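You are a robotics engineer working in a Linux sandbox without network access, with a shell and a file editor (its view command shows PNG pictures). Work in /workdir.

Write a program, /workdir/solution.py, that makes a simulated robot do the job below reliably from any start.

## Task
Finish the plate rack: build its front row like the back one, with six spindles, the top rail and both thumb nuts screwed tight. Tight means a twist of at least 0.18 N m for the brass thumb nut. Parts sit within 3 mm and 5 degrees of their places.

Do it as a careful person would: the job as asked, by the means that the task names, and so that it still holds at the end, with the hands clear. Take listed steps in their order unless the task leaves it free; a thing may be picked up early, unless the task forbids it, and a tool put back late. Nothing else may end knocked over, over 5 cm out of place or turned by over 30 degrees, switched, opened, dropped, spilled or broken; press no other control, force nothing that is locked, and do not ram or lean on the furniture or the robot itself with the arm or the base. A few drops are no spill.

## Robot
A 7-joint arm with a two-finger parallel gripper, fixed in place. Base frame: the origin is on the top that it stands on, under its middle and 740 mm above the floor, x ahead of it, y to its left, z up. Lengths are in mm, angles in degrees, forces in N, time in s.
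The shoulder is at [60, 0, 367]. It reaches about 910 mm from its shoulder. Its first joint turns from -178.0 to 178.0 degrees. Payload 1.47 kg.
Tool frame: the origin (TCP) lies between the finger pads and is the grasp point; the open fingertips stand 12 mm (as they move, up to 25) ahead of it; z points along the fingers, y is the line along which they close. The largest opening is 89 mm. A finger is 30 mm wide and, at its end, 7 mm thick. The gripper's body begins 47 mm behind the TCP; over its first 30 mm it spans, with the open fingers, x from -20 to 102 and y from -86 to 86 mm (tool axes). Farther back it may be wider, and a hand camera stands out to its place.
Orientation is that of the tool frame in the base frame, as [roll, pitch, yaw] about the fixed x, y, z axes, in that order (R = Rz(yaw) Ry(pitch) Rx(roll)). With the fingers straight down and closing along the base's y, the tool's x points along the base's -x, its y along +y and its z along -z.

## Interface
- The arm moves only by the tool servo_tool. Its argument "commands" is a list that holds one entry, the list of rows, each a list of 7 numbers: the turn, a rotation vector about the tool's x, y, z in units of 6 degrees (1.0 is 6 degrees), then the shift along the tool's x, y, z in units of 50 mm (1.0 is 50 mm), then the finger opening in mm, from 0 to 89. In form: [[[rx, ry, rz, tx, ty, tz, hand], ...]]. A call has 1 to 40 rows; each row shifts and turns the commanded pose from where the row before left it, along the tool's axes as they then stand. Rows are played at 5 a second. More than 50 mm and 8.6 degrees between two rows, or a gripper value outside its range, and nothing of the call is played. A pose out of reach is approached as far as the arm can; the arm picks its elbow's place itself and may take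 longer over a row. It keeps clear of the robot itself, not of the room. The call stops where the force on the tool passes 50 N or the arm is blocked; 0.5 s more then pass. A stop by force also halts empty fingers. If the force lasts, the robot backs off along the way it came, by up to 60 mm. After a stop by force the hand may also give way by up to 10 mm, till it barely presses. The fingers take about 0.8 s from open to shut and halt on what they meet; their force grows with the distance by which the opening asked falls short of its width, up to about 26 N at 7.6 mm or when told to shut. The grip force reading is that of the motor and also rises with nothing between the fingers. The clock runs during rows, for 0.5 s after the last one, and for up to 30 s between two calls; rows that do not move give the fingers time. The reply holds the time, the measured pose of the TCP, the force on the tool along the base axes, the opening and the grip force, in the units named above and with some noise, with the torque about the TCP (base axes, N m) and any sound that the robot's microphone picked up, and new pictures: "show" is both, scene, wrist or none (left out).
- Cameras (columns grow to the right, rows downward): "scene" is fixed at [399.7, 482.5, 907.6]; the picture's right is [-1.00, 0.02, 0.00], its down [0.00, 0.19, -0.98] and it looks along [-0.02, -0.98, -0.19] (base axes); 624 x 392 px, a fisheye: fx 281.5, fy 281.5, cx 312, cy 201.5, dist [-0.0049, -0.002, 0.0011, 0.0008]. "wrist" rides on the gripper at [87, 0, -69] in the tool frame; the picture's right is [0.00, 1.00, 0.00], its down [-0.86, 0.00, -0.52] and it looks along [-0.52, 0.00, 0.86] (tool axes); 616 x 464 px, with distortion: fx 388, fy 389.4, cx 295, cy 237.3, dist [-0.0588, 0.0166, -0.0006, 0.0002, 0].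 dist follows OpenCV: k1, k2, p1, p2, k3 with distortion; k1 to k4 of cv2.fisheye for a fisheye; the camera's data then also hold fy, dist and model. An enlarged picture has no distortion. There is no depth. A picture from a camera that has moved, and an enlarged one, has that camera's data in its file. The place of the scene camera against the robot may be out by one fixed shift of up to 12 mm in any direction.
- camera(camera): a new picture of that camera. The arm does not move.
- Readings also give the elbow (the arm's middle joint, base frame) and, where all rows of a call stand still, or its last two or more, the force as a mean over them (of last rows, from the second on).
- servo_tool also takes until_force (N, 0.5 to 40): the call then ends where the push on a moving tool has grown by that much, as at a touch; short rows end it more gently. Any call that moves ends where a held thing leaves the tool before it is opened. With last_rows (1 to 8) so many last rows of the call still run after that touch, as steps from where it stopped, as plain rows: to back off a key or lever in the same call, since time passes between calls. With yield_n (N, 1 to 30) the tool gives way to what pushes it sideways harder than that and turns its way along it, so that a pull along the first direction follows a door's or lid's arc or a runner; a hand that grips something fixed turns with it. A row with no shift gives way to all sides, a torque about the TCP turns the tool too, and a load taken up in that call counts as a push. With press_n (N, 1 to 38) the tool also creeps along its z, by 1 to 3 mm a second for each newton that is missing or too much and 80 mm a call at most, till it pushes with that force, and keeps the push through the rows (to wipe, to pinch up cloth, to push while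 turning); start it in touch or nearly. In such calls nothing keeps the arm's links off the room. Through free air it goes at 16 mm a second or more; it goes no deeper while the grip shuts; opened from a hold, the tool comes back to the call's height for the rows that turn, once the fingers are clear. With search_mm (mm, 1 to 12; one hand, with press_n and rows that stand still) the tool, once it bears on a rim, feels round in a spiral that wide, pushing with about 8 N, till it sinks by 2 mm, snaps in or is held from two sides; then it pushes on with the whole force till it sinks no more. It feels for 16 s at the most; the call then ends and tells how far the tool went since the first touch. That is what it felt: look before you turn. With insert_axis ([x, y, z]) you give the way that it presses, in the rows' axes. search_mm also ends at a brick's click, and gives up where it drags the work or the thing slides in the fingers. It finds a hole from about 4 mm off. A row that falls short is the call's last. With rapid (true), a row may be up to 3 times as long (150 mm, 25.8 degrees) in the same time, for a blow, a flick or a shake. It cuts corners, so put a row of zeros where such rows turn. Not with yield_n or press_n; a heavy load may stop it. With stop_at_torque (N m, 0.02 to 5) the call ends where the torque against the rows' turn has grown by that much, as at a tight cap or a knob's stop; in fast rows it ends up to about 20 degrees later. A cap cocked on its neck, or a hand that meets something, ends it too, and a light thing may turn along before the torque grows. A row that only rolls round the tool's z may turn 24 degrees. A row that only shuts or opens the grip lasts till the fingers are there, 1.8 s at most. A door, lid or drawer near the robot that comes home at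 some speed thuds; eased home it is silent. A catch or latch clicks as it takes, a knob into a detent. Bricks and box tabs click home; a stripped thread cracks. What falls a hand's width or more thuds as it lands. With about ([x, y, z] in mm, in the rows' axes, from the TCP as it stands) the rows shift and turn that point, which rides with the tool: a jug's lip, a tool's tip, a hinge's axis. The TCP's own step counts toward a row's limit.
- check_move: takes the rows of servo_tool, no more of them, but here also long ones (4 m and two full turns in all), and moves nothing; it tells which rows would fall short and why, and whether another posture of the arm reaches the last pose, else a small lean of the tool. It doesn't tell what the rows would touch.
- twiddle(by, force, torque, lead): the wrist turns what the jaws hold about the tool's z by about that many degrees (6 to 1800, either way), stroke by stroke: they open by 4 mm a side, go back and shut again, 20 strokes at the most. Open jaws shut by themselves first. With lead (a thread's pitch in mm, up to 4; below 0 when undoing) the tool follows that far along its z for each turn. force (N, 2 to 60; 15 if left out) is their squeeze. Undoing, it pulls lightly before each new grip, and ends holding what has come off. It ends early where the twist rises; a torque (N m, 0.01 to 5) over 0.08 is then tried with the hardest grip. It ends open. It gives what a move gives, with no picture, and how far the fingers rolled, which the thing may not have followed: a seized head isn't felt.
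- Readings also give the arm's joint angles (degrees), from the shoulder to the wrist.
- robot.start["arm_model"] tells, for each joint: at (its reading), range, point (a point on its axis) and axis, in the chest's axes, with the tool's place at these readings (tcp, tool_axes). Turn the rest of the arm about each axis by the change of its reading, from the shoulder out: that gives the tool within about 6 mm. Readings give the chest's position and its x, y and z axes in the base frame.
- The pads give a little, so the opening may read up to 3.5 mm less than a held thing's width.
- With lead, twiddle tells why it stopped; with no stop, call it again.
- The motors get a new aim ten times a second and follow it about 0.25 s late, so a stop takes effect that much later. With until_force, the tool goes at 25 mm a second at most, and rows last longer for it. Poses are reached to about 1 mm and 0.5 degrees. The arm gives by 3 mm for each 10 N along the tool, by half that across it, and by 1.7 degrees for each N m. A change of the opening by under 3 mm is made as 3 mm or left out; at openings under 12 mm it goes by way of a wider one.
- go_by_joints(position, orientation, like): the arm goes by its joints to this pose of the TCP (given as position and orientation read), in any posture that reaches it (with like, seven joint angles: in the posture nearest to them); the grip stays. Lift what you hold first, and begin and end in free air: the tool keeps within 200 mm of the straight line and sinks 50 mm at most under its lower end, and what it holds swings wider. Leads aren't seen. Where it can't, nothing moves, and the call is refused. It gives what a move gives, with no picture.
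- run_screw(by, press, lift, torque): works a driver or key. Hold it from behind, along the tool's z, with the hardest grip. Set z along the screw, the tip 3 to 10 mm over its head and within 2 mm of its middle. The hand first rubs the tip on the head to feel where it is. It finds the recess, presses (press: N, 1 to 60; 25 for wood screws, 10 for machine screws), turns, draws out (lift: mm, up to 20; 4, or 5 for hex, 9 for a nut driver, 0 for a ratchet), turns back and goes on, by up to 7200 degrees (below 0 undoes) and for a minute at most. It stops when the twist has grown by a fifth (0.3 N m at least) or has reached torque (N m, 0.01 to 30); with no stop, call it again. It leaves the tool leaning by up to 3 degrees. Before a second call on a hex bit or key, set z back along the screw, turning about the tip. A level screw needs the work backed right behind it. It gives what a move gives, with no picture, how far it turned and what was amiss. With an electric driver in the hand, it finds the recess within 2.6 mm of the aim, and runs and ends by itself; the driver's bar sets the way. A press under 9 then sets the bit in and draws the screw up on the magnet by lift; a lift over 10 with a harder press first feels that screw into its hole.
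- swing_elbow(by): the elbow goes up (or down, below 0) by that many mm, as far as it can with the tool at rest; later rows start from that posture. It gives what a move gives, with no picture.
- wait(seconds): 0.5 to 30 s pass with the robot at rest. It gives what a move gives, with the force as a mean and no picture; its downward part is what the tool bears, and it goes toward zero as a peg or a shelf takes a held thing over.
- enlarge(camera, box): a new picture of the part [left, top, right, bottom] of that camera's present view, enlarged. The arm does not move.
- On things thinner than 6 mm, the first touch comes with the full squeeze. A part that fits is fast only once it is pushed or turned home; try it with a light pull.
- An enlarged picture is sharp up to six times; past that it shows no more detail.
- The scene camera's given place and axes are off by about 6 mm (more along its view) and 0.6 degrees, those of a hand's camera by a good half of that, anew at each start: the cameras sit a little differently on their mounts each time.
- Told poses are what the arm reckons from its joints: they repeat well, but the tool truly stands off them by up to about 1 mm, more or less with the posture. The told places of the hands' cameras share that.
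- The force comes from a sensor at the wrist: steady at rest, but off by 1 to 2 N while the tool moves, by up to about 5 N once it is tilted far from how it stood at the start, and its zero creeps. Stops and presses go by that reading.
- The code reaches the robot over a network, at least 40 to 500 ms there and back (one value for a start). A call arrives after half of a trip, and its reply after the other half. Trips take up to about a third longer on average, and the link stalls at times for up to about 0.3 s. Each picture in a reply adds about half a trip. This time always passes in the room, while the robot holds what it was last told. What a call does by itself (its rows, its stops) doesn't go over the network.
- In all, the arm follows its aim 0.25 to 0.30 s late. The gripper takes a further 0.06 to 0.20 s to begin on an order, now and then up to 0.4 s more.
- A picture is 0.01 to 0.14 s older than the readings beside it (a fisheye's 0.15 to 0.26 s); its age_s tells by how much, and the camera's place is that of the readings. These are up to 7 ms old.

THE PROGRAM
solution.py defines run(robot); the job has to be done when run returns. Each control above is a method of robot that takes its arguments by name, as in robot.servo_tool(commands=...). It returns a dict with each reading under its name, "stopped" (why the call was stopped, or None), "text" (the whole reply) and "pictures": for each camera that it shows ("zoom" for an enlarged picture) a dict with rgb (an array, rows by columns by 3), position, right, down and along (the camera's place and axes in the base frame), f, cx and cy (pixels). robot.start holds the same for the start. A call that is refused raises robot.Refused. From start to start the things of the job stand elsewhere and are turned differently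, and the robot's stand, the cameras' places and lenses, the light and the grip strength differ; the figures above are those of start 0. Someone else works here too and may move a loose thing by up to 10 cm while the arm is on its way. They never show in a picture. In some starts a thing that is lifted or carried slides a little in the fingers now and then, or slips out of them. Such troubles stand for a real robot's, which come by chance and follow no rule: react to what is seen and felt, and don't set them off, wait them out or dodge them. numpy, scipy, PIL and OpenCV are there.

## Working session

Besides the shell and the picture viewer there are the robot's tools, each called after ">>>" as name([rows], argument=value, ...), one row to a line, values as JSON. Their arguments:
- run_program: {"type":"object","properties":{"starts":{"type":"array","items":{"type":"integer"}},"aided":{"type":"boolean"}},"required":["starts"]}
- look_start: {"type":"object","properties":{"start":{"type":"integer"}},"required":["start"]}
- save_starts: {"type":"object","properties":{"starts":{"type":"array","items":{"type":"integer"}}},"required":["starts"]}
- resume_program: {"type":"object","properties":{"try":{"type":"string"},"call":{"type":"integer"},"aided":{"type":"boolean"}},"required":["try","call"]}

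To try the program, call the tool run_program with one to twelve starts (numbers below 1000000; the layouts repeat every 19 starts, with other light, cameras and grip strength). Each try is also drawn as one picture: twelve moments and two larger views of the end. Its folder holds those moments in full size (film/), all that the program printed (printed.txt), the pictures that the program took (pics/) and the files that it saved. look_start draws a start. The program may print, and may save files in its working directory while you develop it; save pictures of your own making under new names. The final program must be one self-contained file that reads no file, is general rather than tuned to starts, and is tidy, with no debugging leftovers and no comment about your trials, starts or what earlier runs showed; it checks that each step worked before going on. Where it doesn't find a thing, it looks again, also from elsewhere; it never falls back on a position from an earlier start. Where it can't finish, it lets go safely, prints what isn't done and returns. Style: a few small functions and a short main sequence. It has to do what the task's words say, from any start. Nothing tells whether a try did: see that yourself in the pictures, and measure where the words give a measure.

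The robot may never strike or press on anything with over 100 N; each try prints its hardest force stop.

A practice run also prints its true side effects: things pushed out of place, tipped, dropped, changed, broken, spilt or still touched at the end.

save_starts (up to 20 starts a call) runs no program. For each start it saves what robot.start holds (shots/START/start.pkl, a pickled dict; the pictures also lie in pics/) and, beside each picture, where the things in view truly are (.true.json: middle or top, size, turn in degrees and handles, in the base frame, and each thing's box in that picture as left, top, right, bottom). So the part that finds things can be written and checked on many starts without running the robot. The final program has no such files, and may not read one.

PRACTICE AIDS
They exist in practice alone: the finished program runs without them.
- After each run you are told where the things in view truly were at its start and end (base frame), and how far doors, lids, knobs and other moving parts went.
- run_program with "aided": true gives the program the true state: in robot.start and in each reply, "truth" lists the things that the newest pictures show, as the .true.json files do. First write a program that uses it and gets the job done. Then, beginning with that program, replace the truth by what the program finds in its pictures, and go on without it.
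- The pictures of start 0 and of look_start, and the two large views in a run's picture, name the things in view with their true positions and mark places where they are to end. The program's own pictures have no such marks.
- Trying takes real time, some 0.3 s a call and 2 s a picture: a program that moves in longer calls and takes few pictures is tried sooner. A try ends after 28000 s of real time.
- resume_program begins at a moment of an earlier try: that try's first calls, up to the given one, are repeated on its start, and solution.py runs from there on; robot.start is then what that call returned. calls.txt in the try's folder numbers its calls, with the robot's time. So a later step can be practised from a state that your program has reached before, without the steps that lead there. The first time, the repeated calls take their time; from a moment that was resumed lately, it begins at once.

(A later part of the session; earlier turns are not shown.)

>>> run_program(starts=[273,274,275,276,277,278,279,280,281,282,283,284], aided=true)

```text
start 273: the program ran to its end; ended at 2003 s after 1052 calls; force stops 0; side effects: none; picture: runs/082_start273/film.png
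truly, at the start (base frame, mm): plate rack middle [360.0, 366.0, 111.0], turned -87.0 degrees; maple spindle middle [273.0, 601.0, 100.0], turned -87.0 degrees; maple spindle middle [342.0, 605.0, 100.0], turned -87.0 degrees; maple spindle middle [412.0, 609.0, 100.0], turned -87.0 degrees; maple spindle middle [297.0, 122.0, 100.0], turned -87.0 degrees; maple spindle middle [367.0, 126.0, 100.0], turned -87.0 degrees; maple spindle middle [437.0, 129.0, 100.0], turned -87.0 degrees; walnut top rail middle [205.0, 358.0, 33.0], turned -87.0 degrees; brass thumb nut middle [198.0, 598.0, 22.0], turned -87.0 degrees; brass thumb nut middle [222.0, 118.0, 22.0], turned -87.0 degrees; plate rack kit board middle [325.0, 364.0, 19.0], turned -87.0 degrees
truly, at the end (base frame, mm): plate rack middle [360.0, 366.0, 111.0], turned -87.0 degrees; maple spindle middle [297.0, 425.0, 104.0], turned -120.0 degrees; maple spindle middle [299.0, 384.0, 104.0], turned -101.0 degrees; maple spindle middle [295.0, 467.0, 104.0], turned -103.0 degrees; maple spindle middle [303.0, 300.0, 104.0], turned -76.0 degrees; maple spindle middle [301.0, 342.0, 104.0], turned -54.0 degrees; maple spindle middle [305.0, 258.0, 104.0], turned -57.0 degrees; walnut top rail middle [300.0, 363.0, 183.0], turned -87.0 degrees; brass thumb nut middle [292.0, 509.0, 200.0], turned -113.0 degrees; brass thumb nut middle [307.0, 216.0, 200.0], turned -155.0 degrees; plate rack kit board middle [325.0, 364.0, 19.0], turned -87.0 degrees
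Trouble: the fingers are empty.
Trouble: the fingers are empty.
Trouble: the fingers are empty.
Trouble: the fingers are empty.
Trouble: the fingers are empty.
Trouble: the fingers are empty.
The front row is built and both thumb nuts are tight.
end 1052 2002.6

start 274: the program ran to its end; ended at 1986 s after 874 calls; force stops 0; side effects: none; picture: runs/082_start274/film.png
truly, at the start (base frame, mm): plate rack middle [350.0, 112.0, 111.0], turned -89.0 degrees; maple spindle middle [272.0, 351.0, 100.0], turned -89.0 degrees; maple spindle middle [342.0, 352.0, 100.0], turned -89.0 degrees; maple spindle middle [412.0, 353.0, 100.0], turned -89.0 degrees; maple spindle middle [279.0, -129.0, 100.0], turned -89.0 degrees; maple spindle middle [349.0, -128.0, 100.0], turned -89.0 degrees; maple spindle middle [419.0, -127.0, 100.0], turned -89.0 degrees; walnut top rail middle [195.0, 109.0, 33.0], turned -89.0 degrees; brass thumb nut middle [204.0, -131.0, 22.0], turned -89.0 degrees; plate rack kit board middle [315.0, 111.0, 19.0], turned -89.0 degrees; cup hinge middle [520.0, 485.0, 22.0], turned -94.0 degrees
truly, at the end (base frame, mm): plate rack middle [349.0, 112.0, 111.0], turned -89.0 degrees; maple spindle middle [288.0, 174.0, 104.0], turned -119.0 degrees; maple spindle middle [289.0, 132.0, 104.0], turned -103.0 degrees; maple spindle middle [288.0, 216.0, 104.0], turned -89.0 degrees; maple spindle middle [290.0, 48.0, 104.0], turned -25.0 degrees; maple spindle middle [289.0, 90.0, 104.0], turned -29.0 degrees; maple spindle middle [291.0, 6.0, 104.0], turned -32.0 degrees; walnut top rail middle [289.0, 110.0, 183.0], turned -89.0 degrees; brass thumb nut middle [287.0, 258.0, 200.0], turned -52.0 degrees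; brass thumb nut middle [291.0, -36.0, 200.0], turned 135.0 degrees; plate rack kit board middle [315.0, 111.0, 19.0], turned -89.0 degrees
Trouble: the fingers are empty.
Trouble: the fingers are empty.
Trouble: the fingers are empty.
The front row is built and both thumb nuts are tight.
end 874 1985.6

start 275: the program ran to its end; ended at 3680 s after 2152 calls; force stops 0; side effects: plate nut2 on the floor; picture: runs/082_start275/film.png
truly, at the start (base frame, mm): plate rack middle [430.0, -377.0, 111.0], turned -177.0 degrees; maple spindle middle [666.0, -291.0, 100.0], turned -177.0 degrees; maple spindle middle [670.0, -361.0, 100.0], turned -177.0 degrees; maple spindle middle [673.0, -431.0, 100.0], turned -177.0 degrees; maple spindle middle [187.0, -313.0, 100.0], turned -177.0 degrees; maple spindle middle [190.0, -383.0, 100.0], turned -177.0 degrees; maple spindle middle [193.0, -452.0, 100.0], turned -177.0 degrees; walnut top rail middle [423.0, -222.0, 33.0], turned -177.0 degrees; brass thumb nut middle [660.0, -202.0, 22.0], turned 35.0 degrees; brass thumb nut middle [183.0, -238.0, 22.0], turned -177.0 degrees; plate rack kit board middle [428.0, -342.0, 19.0], turned -177.0 degrees
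truly, at the end (base frame, mm): plate rack middle [430.0, -377.0, 111.0], turned -177.0 degrees; maple spindle middle [490.0, -314.0, 104.0], turned 168.0 degrees; maple spindle middle [448.0, -316.0, 104.0], turned 152.0 degrees; maple spindle middle [532.0, -312.0, 104.0], turned 91.0 degrees; maple spindle middle [364.0, -319.0, 104.0], turned -144.0 degrees; maple spindle middle [406.0, -317.0, 104.0], turned -147.0 degrees; maple spindle middle [322.0, -322.0, 104.0], turned -147.0 degrees; walnut top rail middle [428.0, -317.0, 183.0], turned -177.0 degrees; brass thumb nut middle [574.0, -310.0, 200.0], turned 17.0 degrees; plate rack kit board middle [428.0, -342.0, 19.0], turned -177.0 degrees
Trouble: the spindle does not sit in its place.
Trouble: the fingers are empty.
Trouble: the thumb nut was not found.
Trouble: the thumb nut was not found.
Trouble: the thumb nut was not found.
Trouble: the thumb nut was not found.
Trouble: the thumb nut was not found.
Trouble: the thumb nut was not found.
Trouble: the thumb nut was not found.
Trouble: the thumb nut was not found.
Trouble: the thumb nut was not found.
Stopped, because 10 attempts failed. Not done: putting on the second nut, tightening the second nut, the last look at the rack.
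end 2152 3679.8

start 276: the program ran to its end; ended at 2550 s after 1517 calls; force stops 0; side effects: plate nut2 on the floor; plate nut2 was dropped, not set down; picture: runs/082_start276/film.png
truly, at the start (base frame, mm): plate rack middle [338.0, 428.0, 111.0], turned -87.0 degrees; maple spindle middle [251.0, 664.0, 100.0], turned -87.0 degrees; maple spindle middle [321.0, 667.0, 100.0], turned -87.0 degrees; maple spindle middle [391.0, 670.0, 100.0], turned -87.0 degrees; maple spindle middle [274.0, 184.0, 100.0], turned -87.0 degrees; maple spindle middle [344.0, 188.0, 100.0], turned -87.0 degrees; maple spindle middle [414.0, 191.0, 100.0], turned -87.0 degrees; walnut top rail middle [183.0, 420.0, 33.0], turned -87.0 degrees; brass thumb nut middle [186.0, 665.0, 22.0], turned -60.0 degrees; brass thumb nut middle [200.0, 181.0, 22.0], turned -87.0 degrees; plate rack kit board middle [303.0, 426.0, 19.0], turned -87.0 degrees
truly, at the end (base frame, mm): plate rack middle [338.0, 428.0, 111.0], turned -87.0 degrees; maple spindle middle [275.0, 488.0, 104.0], turned -118.0 degrees; maple spindle middle [277.0, 446.0, 104.0], turned -114.0 degrees; maple spindle middle [273.0, 530.0, 104.0], turned -119.0 degrees; maple spindle middle [281.0, 362.0, 104.0], turned -79.0 degrees; maple spindle middle [279.0, 404.0, 104.0], turned -73.0 degrees; maple spindle middle [283.0, 320.0, 104.0], turned -73.0 degrees; walnut top rail middle [278.0, 425.0, 183.0], turned -88.0 degrees; brass thumb nut middle [271.0, 572.0, 200.0], turned -94.0 degrees
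Trouble: the fingers are empty.
Trouble: the fingers are empty.
Trouble: the fingers are empty.
Trouble: the fingers are empty.
Trouble: the fingers are empty.
Trouble: the thumb nut was not found.
Trouble: the thumb nut was not found.
Trouble: the thumb nut was not found.
Trouble: the arm was stopped: stopped in row 10: the arm was blocked (arm near the robot's body); the commanded pose is now the measured one.
Trouble: the arm was stopped: stopped in row 11: the arm was blocked (arm near the robot's body); the commanded pose is now the measured one.
Trouble: the arm was stopped: stopped in row 7: the arm was blocked (arm near the robot's body); the commanded pose is now the measured one.
Stopped, because 10 attempts failed. Not done: putting on the second nut, tightening the second nut, the last look at the rack.
end 1517 2550.3

start 277: the program ran to its end; ended at 1530 s after 811 calls; force stops 0; side effects: none; picture: runs/082_start277/film.png
truly, at the start (base frame, mm): plate rack middle [427.0, -369.0, 111.0], turned 178.0 degrees; maple spindle middle [664.0, -275.0, 100.0], turned -178.0 degrees; maple spindle middle [667.0, -345.0, 100.0], turned -178.0 degrees; maple spindle middle [669.0, -415.0, 100.0], turned -178.0 degrees; maple spindle middle [184.0, -291.0, 100.0], turned -178.0 degrees; maple spindle middle [187.0, -361.0, 100.0], turned -178.0 degrees; maple spindle middle [189.0, -431.0, 100.0], turned -178.0 degrees; walnut top rail middle [422.0, -203.0, 33.0], turned -178.0 degrees; brass thumb nut middle [662.0, -200.0, 22.0], turned -178.0 degrees; brass thumb nut middle [182.0, -216.0, 22.0], turned -178.0 degrees; plate rack kit board middle [426.0, -323.0, 19.0], turned -178.0 degrees
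truly, at the end (base frame, mm): plate rack middle [426.0, -368.0, 111.0], turned 178.0 degrees; maple spindle middle [533.0, -311.0, 104.0], turned 163.0 degrees; maple spindle middle [491.0, -310.0, 104.0], turned 163.0 degrees; maple spindle middle [449.0, -309.0, 104.0], turned 148.0 degrees; maple spindle middle [365.0, -306.0, 104.0], turned -148.0 degrees; maple spindle middle [407.0, -307.0, 104.0], turned -152.0 degrees; maple spindle middle [323.0, -304.0, 104.0], turned -152.0 degrees; walnut top rail middle [429.0, -308.0, 183.0], turned 178.0 degrees; brass thumb nut middle [575.0, -313.0, 200.0], turned 162.0 degrees; brass thumb nut middle [281.0, -303.0, 200.0], turned 96.0 degrees; plate rack kit board middle [426.0, -323.0, 19.0], turned -178.0 degrees
Trouble: the fingers are empty.
Trouble: the fingers are empty.
The front row is built and both thumb nuts are tight.
end 811 1530.1

start 278: the program ran to its end; ended at 1682 s after 955 calls; force stops 0; side effects: none; picture: runs/082_start278/film.png
truly, at the start (base frame, mm): plate rack middle [582.0, 87.0, 231.0], turned 87.0 degrees; maple spindle middle [644.0, -157.0, 220.0], turned 87.0 degrees; maple spindle middle [574.0, -153.0, 220.0], turned 87.0 degrees; maple spindle middle [504.0, -150.0, 220.0], turned 87.0 degrees; maple spindle middle [669.0, 322.0, 220.0], turned 87.0 degrees; maple spindle middle [599.0, 326.0, 220.0], turned 87.0 degrees; maple spindle middle [529.0, 330.0, 220.0], turned 87.0 degrees; walnut top rail middle [737.0, 79.0, 153.0], turned 87.0 degrees; brass thumb nut middle [710.0, -177.0, 142.0], turned 154.0 degrees; brass thumb nut middle [744.0, 319.0, 142.0], turned 87.0 degrees; plate rack kit board middle [617.0, 85.0, 139.0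], turned 87.0 degrees
truly, at the end (base frame, mm): plate rack middle [582.0, 87.0, 231.0], turned 87.0 degrees; maple spindle middle [639.0, 21.0, 224.0], turned 129.0 degrees; maple spindle middle [641.0, 63.0, 224.0], turned 132.0 degrees; maple spindle middle [636.0, -21.0, 224.0], turned 72.0 degrees; maple spindle middle [574.0, 151.0, 162.0], turned -14.0 degrees; maple spindle middle [643.0, 105.0, 224.0], turned 87.0 degrees; maple spindle middle [645.0, 146.0, 224.0], turned 72.0 degrees; walnut top rail middle [737.0, 79.0, 153.0], turned 87.0 degrees; brass thumb nut middle [744.0, 319.0, 142.0], turned 87.0 degrees; plate rack kit board middle [617.0, 85.0, 139.0], turned 87.0 degrees
Trouble: the fingers are empty.
Trouble: the fallen spindle is out of reach.
Trouble: the fallen spindle is out of reach.
Trouble: the fallen spindle is out of reach.
Trouble: the fallen spindle is out of reach.
Trouble: the fallen spindle is out of reach.
Trouble: the fallen spindle is out of reach.
Trouble: the fallen spindle is out of reach.
Trouble: the fallen spindle is out of reach.
Trouble: the fallen spindle is out of reach.
Trouble: the fallen spindle is out of reach.
Trouble: the fallen spindle is out of reach.
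Stopped, because 10 attempts failed. Not done: spindle 6, checking the spindles, the top rail, putting on the first nut, tightening the first nut, putting on the second nut, tightening the second nut, the last look at the rack.
end 955 1681.8

start 279: the program ran to its end; ended at 6071 s after 3793 calls; force stops 0; side effects: none; picture: runs/082_start279/film.png
truly, at the start (base frame, mm): plate rack middle [589.0, 2.0, 111.0], turned -134.0 degrees; maple spindle middle [701.0, 227.0, 100.0], turned -134.0 degrees; maple spindle middle [751.0, 179.0, 100.0], turned -134.0 degrees; maple spindle middle [802.0, 130.0, 100.0], turned -134.0 degrees; maple spindle middle [369.0, -120.0, 100.0], turned -134.0 degrees; maple spindle middle [419.0, -168.0, 100.0], turned -134.0 degrees; maple spindle middle [470.0, -217.0, 100.0], turned -134.0 degrees; walnut top rail middle [477.0, 109.0, 33.0], turned -134.0 degrees; brass thumb nut middle [629.0, 288.0, 22.0], turned 123.0 degrees; brass thumb nut middle [315.0, -68.0, 22.0], turned -134.0 degrees; plate rack kit board middle [564.0, 26.0, 19.0], turned -134.0 degrees
truly, at the end (base frame, mm): plate rack middle [589.0, 2.0, 111.0], turned -134.0 degrees; maple spindle middle [589.0, 89.0, 104.0], turned -146.0 degrees; maple spindle middle [560.0, 58.0, 104.0], turned -164.0 degrees; maple spindle middle [618.0, 119.0, 104.0], turned 121.0 degrees; maple spindle middle [559.0, -59.0, 42.0], turned -54.0 degrees; maple spindle middle [531.0, 28.0, 104.0], turned -102.0 degrees; maple spindle middle [502.0, -2.0, 104.0], turned -103.0 degrees; walnut top rail middle [477.0, 109.0, 33.0], turned -134.0 degrees; brass thumb nut middle [629.0, 288.0, 22.0], turned 123.0 degrees; brass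 thumb nut middle [315.0, -68.0, 22.0], turned -134.0 degrees; plate rack kit board middle [564.0, 26.0, 19.0], turned -134.0 degrees; cup hinge middle [958.0, 152.0, 22.0], turned -140.0 degrees; cup hinge middle [992.0, 115.0, 22.0], turned -133.0 degrees; cup hinge middle [1008.0, 205.0, 22.0], turned -137.0 degrees; cup hinge middle [1032.0, 81.0, 22.0], turned -132.0 degrees; cup hinge middle [1047.0, 171.0, 22.0], turned -134.0 degrees
Trouble: the fingers are empty.
Trouble: the spindle was not found.
Trouble: the spindle was not found.
Trouble: the spindle was not found.
Trouble: the spindle was not found.
Trouble: the spindle was not found.
Trouble: the spindle was not found.
Trouble: the spindle was not found.
Trouble: the spindle was not found.
Trouble: the spindle was not found.
Trouble: the arm was stopped: out of reach, approached as far as the arm can.
Trouble: the spindle was not found.
Stopped, because 10 attempts failed. Not done: spindle 6, checking the spindles, the top rail, putting on the first nut, tightening the first nut, putting on the second nut, tightening the second nut, the last look at the rack.
end 3793 6070.7

start 280: the program ran to its end; ended at 1330 s after 818 calls; force stops 0; side effects: none; picture: runs/082_start280/film.png
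truly, at the start (base frame, mm): plate rack middle [467.0, -317.0, 111.0], turned -179.0 degrees; maple spindle middle [707.0, -240.0, 100.0], turned -179.0 degrees; maple spindle middle [707.0, -310.0, 100.0], turned -179.0 degrees; maple spindle middle [708.0, -379.0, 100.0], turned -179.0 degrees; maple spindle middle [227.0, -245.0, 100.0], turned -179.0 degrees; maple spindle middle [227.0, -315.0, 100.0], turned -179.0 degrees; maple spindle middle [228.0, -385.0, 100.0], turned -179.0 degrees; walnut top rail middle [466.0, -162.0, 33.0], turned -179.0 degrees; brass thumb nut middle [724.0, -155.0, 22.0], turned -76.0 degrees; brass thumb nut middle [226.0, -170.0, 22.0], turned -179.0 degrees; plate rack kit board middle [467.0, -282.0, 19.0], turned -179.0 degrees
truly, at the end (base frame, mm): plate rack middle [468.0, -317.0, 111.0], turned -179.0 degrees; maple spindle middle [530.0, -256.0, 104.0], turned 150.0 degrees; maple spindle middle [488.0, -257.0, 104.0], turned 151.0 degrees; maple spindle middle [572.0, -256.0, 104.0], turned 150.0 degrees; maple spindle middle [404.0, -258.0, 104.0], turned -168.0 degrees; maple spindle middle [446.0, -257.0, 104.0], turned -165.0 degrees; maple spindle middle [362.0, -258.0, 104.0], turned -165.0 degrees; walnut top rail middle [468.0, -257.0, 183.0], turned -179.0 degrees; brass thumb nut middle [614.0, -255.0, 200.0], turned -101.0 degrees; brass thumb nut middle [137.0, -12.0, 13.0], turned -18.0 degrees; plate rack kit board middle [467.0, -282.0, 19.0], turned -179.0 degrees
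Trouble: the thumb nut is not where it was.
Trouble: the fingers are empty.
Trouble: the fallen thumb nut is out of reach.
Trouble: the fallen thumb nut is out of reach.
Trouble: the fallen thumb nut is out of reach.
Trouble: the fallen thumb nut is out of reach.
Trouble: the fallen thumb nut is out of reach.
Trouble: the fallen thumb nut is out of reach.
Trouble: the fallen thumb nut is out of reach.
Trouble: the fallen thumb nut is out of reach.
Trouble: the fallen thumb nut is out of reach.
Stopped, because 10 attempts failed. Not done: putting on the second nut, tightening the second nut, the last look at the rack.
end 818 1329.7

start 281: the program ran to its end; ended at 1693 s after 960 calls; force stops 0; side effects: none; picture: runs/082_start281/film.png
truly, at the start (base frame, mm): plate rack middle [585.0, 88.0, 231.0], turned 87.0 degrees; maple spindle middle [646.0, -156.0, 220.0], turned 87.0 degrees; maple spindle middle [576.0, -152.0, 220.0], turned 87.0 degrees; maple spindle middle [506.0, -148.0, 220.0], turned 87.0 degrees; maple spindle middle [674.0, 323.0, 220.0], turned 87.0 degrees; maple spindle middle [604.0, 327.0, 220.0], turned 87.0 degrees; maple spindle middle [534.0, 331.0, 220.0], turned 87.0 degrees; walnut top rail middle [740.0, 79.0, 153.0], turned 87.0 degrees; brass thumb nut middle [721.0, -161.0, 142.0], turned 87.0 degrees; brass thumb nut middle [749.0, 319.0, 142.0], turned 87.0 degrees; cup hinge middle [380.0, -283.0, 142.0], turned 92.0 degrees; cup hinge middle [328.0, -287.0, 142.0], turned 93.0 degrees; cup hinge middle [430.0, -285.0, 142.0], turned 85.0 degrees; cup hinge middle [330.0, -359.0, 142.0], turned 85.0 degrees; cup hinge middle [381.0, -361.0, 142.0], turned 91.0 degrees; cup hinge middle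 [433.0, -358.0, 142.0], turned 88.0 degrees
truly, at the end (base frame, mm): plate rack middle [585.0, 88.0, 231.0], turned 87.0 degrees; maple spindle middle [641.0, 21.0, 224.0], turned 131.0 degrees; maple spindle middle [643.0, 63.0, 224.0], turned 130.0 degrees; maple spindle middle [638.0, -21.0, 224.0], turned 71.0 degrees; maple spindle middle [649.0, 147.0, 224.0], turned 82.0 degrees; maple spindle middle [646.0, 105.0, 224.0], turned 86.0 degrees; maple spindle middle [651.0, 189.0, 224.0], turned 71.0 degrees; walnut top rail middle [644.0, 84.0, 303.0], turned 86.0 degrees; brass thumb nut middle [636.0, -63.0, 320.0], turned 102.0 degrees; brass thumb nut middle [673.0, -184.0, 147.0], turned -50.0 degrees; cup hinge middle [430.0, -285.0, 142.0], turned 85.0 degrees; cup hinge middle [433.0, -358.0, 142.0], turned 88.0 degrees; bored cabinet door middle [675.0, -500.0, 130.0], turned 90.0 degrees; cup hinge middle [380.0, -283.0, 142.0], turned 92.0 degrees; cup hinge middle [381.0, -361.0, 142.0], turned 91.0 degrees; cup hinge tray middle [380.0, -360.0, 135.0], turned 90.0 degrees
Trouble: the fingers are empty.
Trouble: the fingers are empty.
Trouble: the fingers are empty.
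Trouble: the fingers are empty.
Trouble: the fallen thumb nut is out of reach.
Trouble: the fallen thumb nut is out of reach.
Trouble: the fallen thumb nut is out of reach.
Trouble: the fallen thumb nut is out of reach.
Trouble: the fallen thumb nut is out of reach.
Trouble: the fallen thumb nut is out of reach.
Stopped, because 10 attempts failed. Not done: putting on the second nut, tightening the second nut, the last look at the rack.
end 960 1693.4

start 282: the program ran to its end; ended at 1473 s after 703 calls; force stops 0; side effects: none; picture: runs/082_start282/film.png
truly, at the start (base frame, mm): plate rack middle [550.0, 68.0, 111.0], turned -135.0 degrees; maple spindle middle [665.0, 292.0, 100.0], turned -135.0 degrees; maple spindle middle [714.0, 243.0, 100.0], turned -135.0 degrees; maple spindle middle [764.0, 194.0, 100.0], turned -135.0 degrees; maple spindle middle [328.0, -50.0, 100.0], turned -135.0 degrees; maple spindle middle [378.0, -99.0, 100.0], turned -135.0 degrees; maple spindle middle [427.0, -148.0, 100.0], turned -135.0 degrees; walnut top rail middle [439.0, 177.0, 33.0], turned -135.0 degrees; brass thumb nut middle [611.0, 345.0, 22.0], turned -135.0 degrees; brass thumb nut middle [274.0, 3.0, 22.0], turned -135.0 degrees; plate rack kit board middle [525.0, 93.0, 19.0], turned -135.0 degrees
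truly, at the end (base frame, mm): plate rack middle [549.0, 68.0, 111.0], turned -135.0 degrees; maple spindle middle [550.0, 155.0, 104.0], turned -165.0 degrees; maple spindle middle [521.0, 125.0, 104.0], turned -165.0 degrees; maple spindle middle [580.0, 185.0, 104.0], turned -149.0 degrees; maple spindle middle [462.0, 65.0, 104.0], turned -124.0 degrees; maple spindle middle [491.0, 95.0, 104.0], turned -120.0 degrees; maple spindle middle [432.0, 35.0, 104.0], turned -120.0 degrees; walnut top rail middle [507.0, 110.0, 183.0], turned -135.0 degrees; brass thumb nut middle [609.0, 215.0, 200.0], turned -154.0 degrees; brass thumb nut middle [403.0, 5.0, 200.0], turned 139.0 degrees; plate rack kit board middle [525.0, 93.0, 19.0], turned -135.0 degrees
Trouble: the fingers are empty.
Trouble: the fingers are empty.
The front row is built and both thumb nuts are tight.
end 703 1473.0

start 283: the program ran to its end; ended at 1347 s after 2186 calls; force stops 0; side effects: none; picture: runs/082_start283/film.png
truly, at the start (base frame, mm): plate rack middle [414.0, 417.0, 111.0], turned -89.0 degrees; maple spindle middle [335.0, 656.0, 100.0], turned -89.0 degrees; maple spindle middle [405.0, 657.0, 100.0], turned -89.0 degrees; maple spindle middle [475.0, 658.0, 100.0], turned -89.0 degrees; maple spindle middle [343.0, 176.0, 100.0], turned -89.0 degrees; maple spindle middle [413.0, 177.0, 100.0], turned -89.0 degrees; maple spindle middle [483.0, 178.0, 100.0], turned -89.0 degrees; walnut top rail middle [259.0, 415.0, 33.0], turned -89.0 degrees; brass thumb nut middle [268.0, 175.0, 22.0], turned -89.0 degrees
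truly, at the end (base frame, mm): 
Trouble: the fingers are empty.
Trouble: the fingers are empty.
Trouble: the arm was stopped: out of reach, approached as far as the arm can.
While putting a part back, the arm was stopped: out of reach, approached as far as the arm can.
Trouble: the fallen thumb nut is out of reach.
Trouble: the arm was stopped: out of reach, approached as far as the arm can.
Trouble: the arm was stopped: out of reach, approached as far as the arm can.
Trouble: the arm was stopped: out of reach, approached as far as the arm can.
Trouble: the arm was stopped: out of reach, approached as far as the arm can.
Trouble: the arm was stopped: out of reach, approached as far as the arm can.
Trouble: the arm was stopped: out of reach, approached as far as the arm can.
Stopped, because the arm was stopped: out of reach, approached as far as the arm can. Not done: putting on the second nut, tightening the second nut, the last look at the rack.
end 2186 1346.9

start 284: the program ran to its end; ended at 35 s after 20 calls; force stops 0; side effects: none; picture: runs/082_start284/film.png
truly, at the start (base frame, mm): plate rack middle [344.0, 158.0, 111.0], turned -89.0 degrees; maple spindle middle [266.0, 398.0, 100.0], turned -89.0 degrees; maple spindle middle [336.0, 398.0, 100.0], turned -89.0 degrees; maple spindle middle [406.0, 399.0, 100.0], turned -89.0 degrees; maple spindle middle [271.0, -82.0, 100.0], turned -89.0 degrees; maple spindle middle [341.0, -82.0, 100.0], turned -89.0 degrees; maple spindle middle [411.0, -81.0, 100.0], turned -89.0 degrees; walnut top rail middle [189.0, 157.0, 33.0], turned -89.0 degrees; brass thumb nut middle [198.0, 412.0, 22.0], turned 54.0 degrees; brass thumb nut middle [196.0, -83.0, 22.0], turned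 -89.0 degrees; plate rack kit board middle [309.0, 158.0, 19.0], turned -89.0 degrees
truly, at the end (base frame, mm): plate rack middle [344.0, 158.0, 111.0], turned -89.0 degrees; maple spindle middle [266.0, 398.0, 100.0], turned -89.0 degrees; maple spindle middle [336.0, 398.0, 100.0], turned -89.0 degrees; maple spindle middle [406.0, 399.0, 100.0], turned -89.0 degrees; maple spindle middle [271.0, -82.0, 100.0], turned -89.0 degrees; maple spindle middle [341.0, -82.0, 100.0], turned -89.0 degrees; maple spindle middle [411.0, -81.0, 100.0], turned -89.0 degrees; walnut top rail middle [189.0, 157.0, 33.0], turned -89.0 degrees; brass thumb nut middle [198.0, 412.0, 22.0], turned 54.0 degrees; brass thumb nut middle [196.0, -83.0, 22.0], turned -89.0 degrees; plate rack kit board middle [309.0, 158.0, 19.0], turned -89.0 degrees
Stopped, because the arm was stopped: out of reach, approached as far as the arm can. Not done: finding the parts, spindle 3, spindle 2, spindle 1, spindle 4, spindle 5, spindle 6, checking the spindles, the top rail, putting on the first nut, tightening the first nut, putting on the second nut, tightening the second nut, the last look at the rack.
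end 20 34.9
```

```bash
cd /workdir; ls; ls src dev | head -150; wc -l src/*; ls runs | tail -20
```

```text
__pycache__
dev
pics
runs
shots
solution.py
src
start0
dev:
_resume.py
aided.py
base.py
body.pkl
build.sh
c_old.py
calls.py
cam.py
data.py
dbg.py
droplib.py
drops.pkl
ed.py
end.py
ends.py
exp_body.py
exp_drop.py
exp_held.py
exp_probe.py
exp_reach.py
exp_ring.py
exp_slid.py
exp_torque.py
fallen.pkl
fallen_0.pkl
fallen_1.pkl
final.py
final_v10.py
final_v12.py
final_v13.py
finder.py
lg.sh
mont.py
moved.py
nutlib.py
nuts.pkl
offline.py
old.py
res120.pkl
res122.pkl
res126.pkl
res_new.pkl
res_old.pkl
res_sil.pkl
resume.py
resume2.py
ringlib.py
rings.pkl
rings_r.pkl
rings_s.pkl
sheet.py
show.py
src_v1
src_v10
src_v11
src_v12
src_v13
src_v14a
src_v2
src_v3
src_v4
src_v5
src_v6
src_v7
src_v8
src_v9
st.py
t1.py
t10.py
t100.py
t101.py
t102.py
t103.py
t11.py
t110.py
t111.py
t112.py
t113.py
t114.py
t115.py
t116.py
t117.py
t119.py
t12.py
t120.py
t121.py
t122.py
t123.py
t124.py
t125.py
t126.py
t127.py
t128.py
t13.py
t130.py
t131.py
t132.py
t133.py
t134.py
t135.py
t136.py
t137.py
t14.py
t15.py
t16.py
t17.py
t18.py
t19.py
t2.py
t20.py
t21.py
t22.py
t23.py
t3.py
t30.py
t31.py
t32.py
t33.py
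t34.py
t35.py
t36.py
t37.py
t38.py
t4.py
t40.py
t41.py
t42.py
t43.py
t44.py
t45.py
t46.py
t47.py
t48.py
t49.py
t5.py
t50.py
t51.py
t52.py
t53.py
t54.py
t55.py
t56.py
t57.py
t58.py
t59.py
t6.py
t60.py
t61.py
t62.py
  131 src/a_head.py
  292 src/b_vision.py
  372 src/c_parts.py
  151 src/d_arm.py
  365 src/e_plan.py
  119 src/f_steps.py
  198 src/g_handling.py
  101 src/h_recovery.py
  107 src/i_job.py
 1836 total
078_start262
078_start268
078_start270
078_start271
078_start272
079_start271
080_start272
081_start268
082_start273
082_start274
082_start275
082_start276
082_start277
082_start278
082_start279
082_start280
082_start281
082_start282
082_start283
082_start284
```

```bash
cd /workdir; cp -r src dev/src_v14b; cp dev/final_v13.py solution.py; cat src/a_head.py src/d_arm.py
```

```text
"""Finish the plate rack: six spindles, the top rail and two thumb nuts.

Everything is found with the hand camera. The rack's holes and dowel ends locate the rack and
calibrate that camera. Each part is measured just before it is taken and again in the fingers
just before it is fitted. Poses are 4 x 4 matrices in the base frame; mm and degrees throughout.
"""
from itertools import combinations, product

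import cv2
import numpy as np
from scipy import ndimage
from scipy.optimize import least_squares
from scipy.spatial import cKDTree
from scipy.spatial.transform import Rotation

# The kit. The rack's frame has x along the rows, y towards the finished row, z up from the mat.
ROW = np.arange(-105.0, 106.0, 42.0)
FRONT, BACK, POST = -60.0, 60.0, 147.0
BASE_TOP, HOLE_FLOOR, RAIL_TOP, STUD_TIP = 22.0, 4.0, 178.0, 191.0
HOLES = np.array([[x, FRONT, BASE_TOP - 0.5] for x in ROW])
DOWELS = np.array([[x, BACK, RAIL_TOP] for x in ROW])
SPINDLE_LENGTH, RAIL_HEIGHT, NUT_HEIGHT = 172.0, 18.0, 16.0
TABLE, HOLDER_TOP, RAIL_REST = -14.0, 24.0, 10.0
NUT_LEAD_IN, KNURL, THREAD_PITCH = 7.0, 10.5, 1.0
TIGHT_TORQUE, FINAL_TORQUE = 0.2, 0.34
ATTEMPTS = 10
CLEAR = 245.0  # height of the TCP at which the empty hand passes over the whole kit

# The robot.
SHOULDER = np.array([60.0, 0.0, 367.0])
UPPER_ARM, FOREARM, FOREARM_KINK, WRIST_OFFSET, HAND_LENGTH = 297.7, 351.2, 12.75, 76.0, 247.0
PLINTH = (0.0, 47.0, 0.0), (260.0, 315.0, 100.0)
FULL_SPAN = 630.0  # from the shoulder to the wrist, with a little to spare
FINGERTIP = 25.2
CAMERA_TILT = 31.0
UP = np.array([0.0, 0.0, 1.0])


class Trouble(Exception):
    """A step did not work as it should."""


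# ---------------------------------------------------------------- geometry

def pose(position=(0, 0, 0), turn=(0, 0, 0)):
    """A pose from a position and a rotation vector."""
    T = np.eye(4)
    T[:3, :3] = Rotation.from_rotvec(np.radians(turn)).as_matrix()
    T[:3, 3] = position
    return T


def upright(position, yaw):
    return pose(position, (0, 0, yaw))


def pointing_down(position, yaw, lean=0.0, roll=0.0):
    """A tool pose with its x towards yaw and the fingers swung that way by lean, and sideways by roll."""
    return upright(position, yaw) @ pose(turn=(180 + roll, 0, 0)) @ pose(turn=(0, lean, 0))


def along(point, direction):
    """A pose at a point with its z along a direction and its y level."""
    return upright(point, heading(direction)) @ pose(turn=(0, 90 - elevation(direction), 0))


def raised(T, height):
    return pose(UP * height) @ T


def backed(T, distance):
    return T @ pose((0, 0, -distance))


def inverse(T):
    return np.linalg.inv(T)


def apply(T, points):
    return np.asarray(points, float) @ T[:3, :3].T + T[:3, 3]


def turn_of(T):
    return np.degrees(Rotation.from_matrix(T[:3, :3]).as_rotvec())


def heading(vector):
    return np.degrees(np.arctan2(vector[..., 1], vector[..., 0]))


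def elevation(vector):
    return np.degrees(np.arctan2(vector[2], np.hypot(*vector[:2])))


def bearing(point):
    return heading(point - SHOULDER)


def radius(point):
    return np.hypot(*(point - SHOULDER)[:2])


def polar(distance, angle, z):
    return apply(upright((*SHOULDER[:2], z), angle), (distance, 0, 0))


def wrapped(angle):
    return (angle + 180) % 360 - 180


def unit(vector):
    return vector / np.maximum(np.linalg.norm(vector, axis=-1, keepdims=True), 1e-9)


def dot(a, b):
    return np.einsum("...i,...i", a, b)[..., None]


def angle_about(axis, a, b):
    return np.degrees(np.arctan2(dot(np.cross(a, b), axis), dot(a, b)))[..., 0]


def distance(a, b):
    return np.linalg.norm((a - b)[:3, 3])


def in_world(poses, points):
    """Points of a body at each of a stack of its poses."""
    return points @ np.swapaxes(poses[..., :3, :3], -1, -2) + poses[..., None, :3, 3]


# ---------------------------------------------------------------- the arm

def yaw_of(tool):
    return heading(tool[:3, 1]) + 90


def twist_of(tool, near=0.0):
    """Roughly the angle of the arm's last joint at a pose."""
    return near + wrapped(bearing(tool[:3, 3]) - yaw_of(tool) - near)


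def route(a, b, step, twist=0.0):
    """Poses from a to b that swing round the robot and keep its reach and its last joint within range."""
    start, end = (np.array([radius(T[:3, 3]), bearing(T[:3, 3]), T[2, 3], 0.0]) for T in (a, b))
    end[3] = end[1] - start[1] - twist_of(b) + twist_of(a, twist)
    tilt = turn_of(inverse(upright((0, 0, 0), end[3]) @ a) @ b)
    length = np.linalg.norm((end - start) * (1, np.radians(max(start[0], end[0])), 1, 0))
    count = int(max(length / step, (abs(end[3]) + np.linalg.norm(tilt)) / 8)) + 1
    level = pose(-a[:3, 3]) @ a
    poses = [upright(polar(*place[:3]), place[3]) @ level @ pose(turn=tilt * share)
             for share in np.arange(count + 1) / count for place in [start + share * (end - start)]]
    spans = stretch(np.array(poses))[0]
    limit = max(spans[0], spans[-1], FULL_SPAN) + 4
    return [within_reach(T) if span > limit else T for T, span in zip(poses[1:], spans[1:])]


def camera_pose(picture):
    T = pose(picture["position"])
    T[:3, :3] = Rotation.from_matrix(np.column_stack([picture[k] for k in ("right", "down", "along")])).as_matrix()
    return T


class Arm:
    """The robot's controls in terms of poses; aim is the pose that its motors are told to hold.

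    Of a part in the fingers, load is the kind, held the pose in the tool's frame and origin where
    it came from; pattern is what a spindle's top last looked like, and slid whether it has moved."""

    def __init__(self, robot):
        self.robot, self.reading = robot, robot.start
        self.aim, self.opening = self.tool, 89.0
        self.mount = inverse(self.tool) @ camera_pose(robot.start["pictures"]["wrist"])
        self.correction = np.eye(4)
        self.load = self.held = self.origin = self.pattern = self.slid = None

    @property
    def tool(self):
        T = pose(self.reading["position"])
        T[:3, :3] = Rotation.from_euler("xyz", self.reading["orientation"], degrees=True).as_matrix()
        return T

    @property
    def part(self):
        return self.tool @ self.held

    def bringing(self, part):
        """The tool pose that brings the held part to a pose."""
        return part @ inverse(self.held)

    def rows(self, poses):
        steps = [inverse(a) @ b for a, b in zip([self.aim, *poses], poses)]
        return [[float(x) for x in (*turn_of(s) / 6, *s[:3, 3] / 50, self.opening)] for s in steps]

    def path(self, goals, step):
        poses = route(self.aim, goals[0], step, self.reading["joint angles"][6])
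        return poses + [T for a, b in zip(goals, goals[1:]) for T in route(a, b, step)]

    def can_reach(self, goals):
        poses = self.path(goals, 8)
        sparse = poses[:-12][::-(len(poses) // 28 + 1)][::-1] + poses[-12:]
        return "would fall short" not in self.robot.check_move(commands=[self.rows(sparse)])

    def play(self, poses, **options):
        """Runs through the poses; returns why the robot stopped early, or None."""
        for first in range(0, len(poses), 40):
            batch = poses[first:first + 40]
            self.reading = self.robot.servo_tool(commands=[self.rows(batch)], **options)
            stopped = self.reading["stopped"] or next((k for k in self.reading if "out of reach" in k), None)
            self.aim = self.tool if stopped else batch[-1]
            if "left the tool" in (stopped or "") or (self.opening == 0 and self.reading["opening"] < 5):
                self.load = None
                raise Trouble("the fingers are empty")
            if stopped:
                return stopped
        return None

    def move(self, *goals, step=40, **options):
        """A move through free air, which ends at rest."""
        stopped = self.play(self.path(goals, step) + [goals[-1]] * 2, **options)
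        if stopped:
            raise Trouble(f"the arm was stopped: {stopped}")
        error = inverse(self.aim) @ self.tool
        if np.linalg.norm(error[:3, 3]) > 1.8 or np.linalg.norm(turn_of(error)) > 0.8:
            self.aim = self.tool

    def creep(self, *goals):
        """A slow move close to the kit, which gives up at a touch."""
        self.move(*goals, step=8, until_force=10)

    def place(self, goal, point=(0, 0, 0)):
        """A short move that is corrected until a point of the tool stands right over its goal."""
        self.move(goal, step=15)
        for _ in range(4):
            error = apply(goal, point) - apply(self.tool, point)
            if np.hypot(*error[:2]) < 0.4:
                break
            self.move(pose(error) @ self.aim)

    def lift(self, z):
        """Takes the held part straight to a height."""
        self.move(raised(self.aim, z - (self.aim @ self.held)[2, 3]), step=12)

    def feel_down(self, depth, force, step):
        """Goes straight down (up, if depth is below 0) until it meets something; tells whether it did."""
        return bool(self.play(self.path([raised(self.aim, -depth)], step), until_force=force))

    def grip(self, opening):
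        self.opening = opening
        self.play([self.aim] * 2)

    def release(self):
        self.load = None
        self.grip(min(self.reading["opening"] + 14, 89))

    def screw(self, angle, torque):
        """Turns what lies between the fingers; tells whether it reached the torque, and how far they rolled."""
        self.reading = self.robot.twiddle(by=angle, lead=THREAD_PITCH, torque=torque)
        self.aim, self.opening = self.tool, self.reading["opening"]
        return "rose to the torque" in (self.reading["stopped"] or ""), float(self.reading["fingers rolled"])

    def level_elbow(self):
        if abs(self.reading["joint angles"][2]) > 20:
            self.reading = self.robot.swing_elbow(by=300)

    def view(self, picture, opening=np.inf):
        told = camera_pose(picture)
        told[:3, 3] = (self.tool @ self.mount)[:3, 3]
        return View(picture, told, self.correction, opening)

    def look(self):
        return self.view(self.robot.camera(camera="wrist")["pictures"]["wrist"], self.reading["opening"])

    def zoom(self, point, size):
        """An enlarged picture, size mm wide, of a point that is in view."""
        lens = View(self.robot.start["pictures"]["wrist"], self.tool @ self.mount, self.correction)
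        half = np.array([0.5, 0.375]) * np.clip(size * lens.scale(point), 104, 500)
        middle = np.clip(lens.project(point), half, lens.light.shape[::-1] - half)
        box = [int(x) for x in (*middle - half, *middle + half)]
        return self.view(self.robot.enlarge(camera="wrist", box=box)["pictures"]["zoom"])
```

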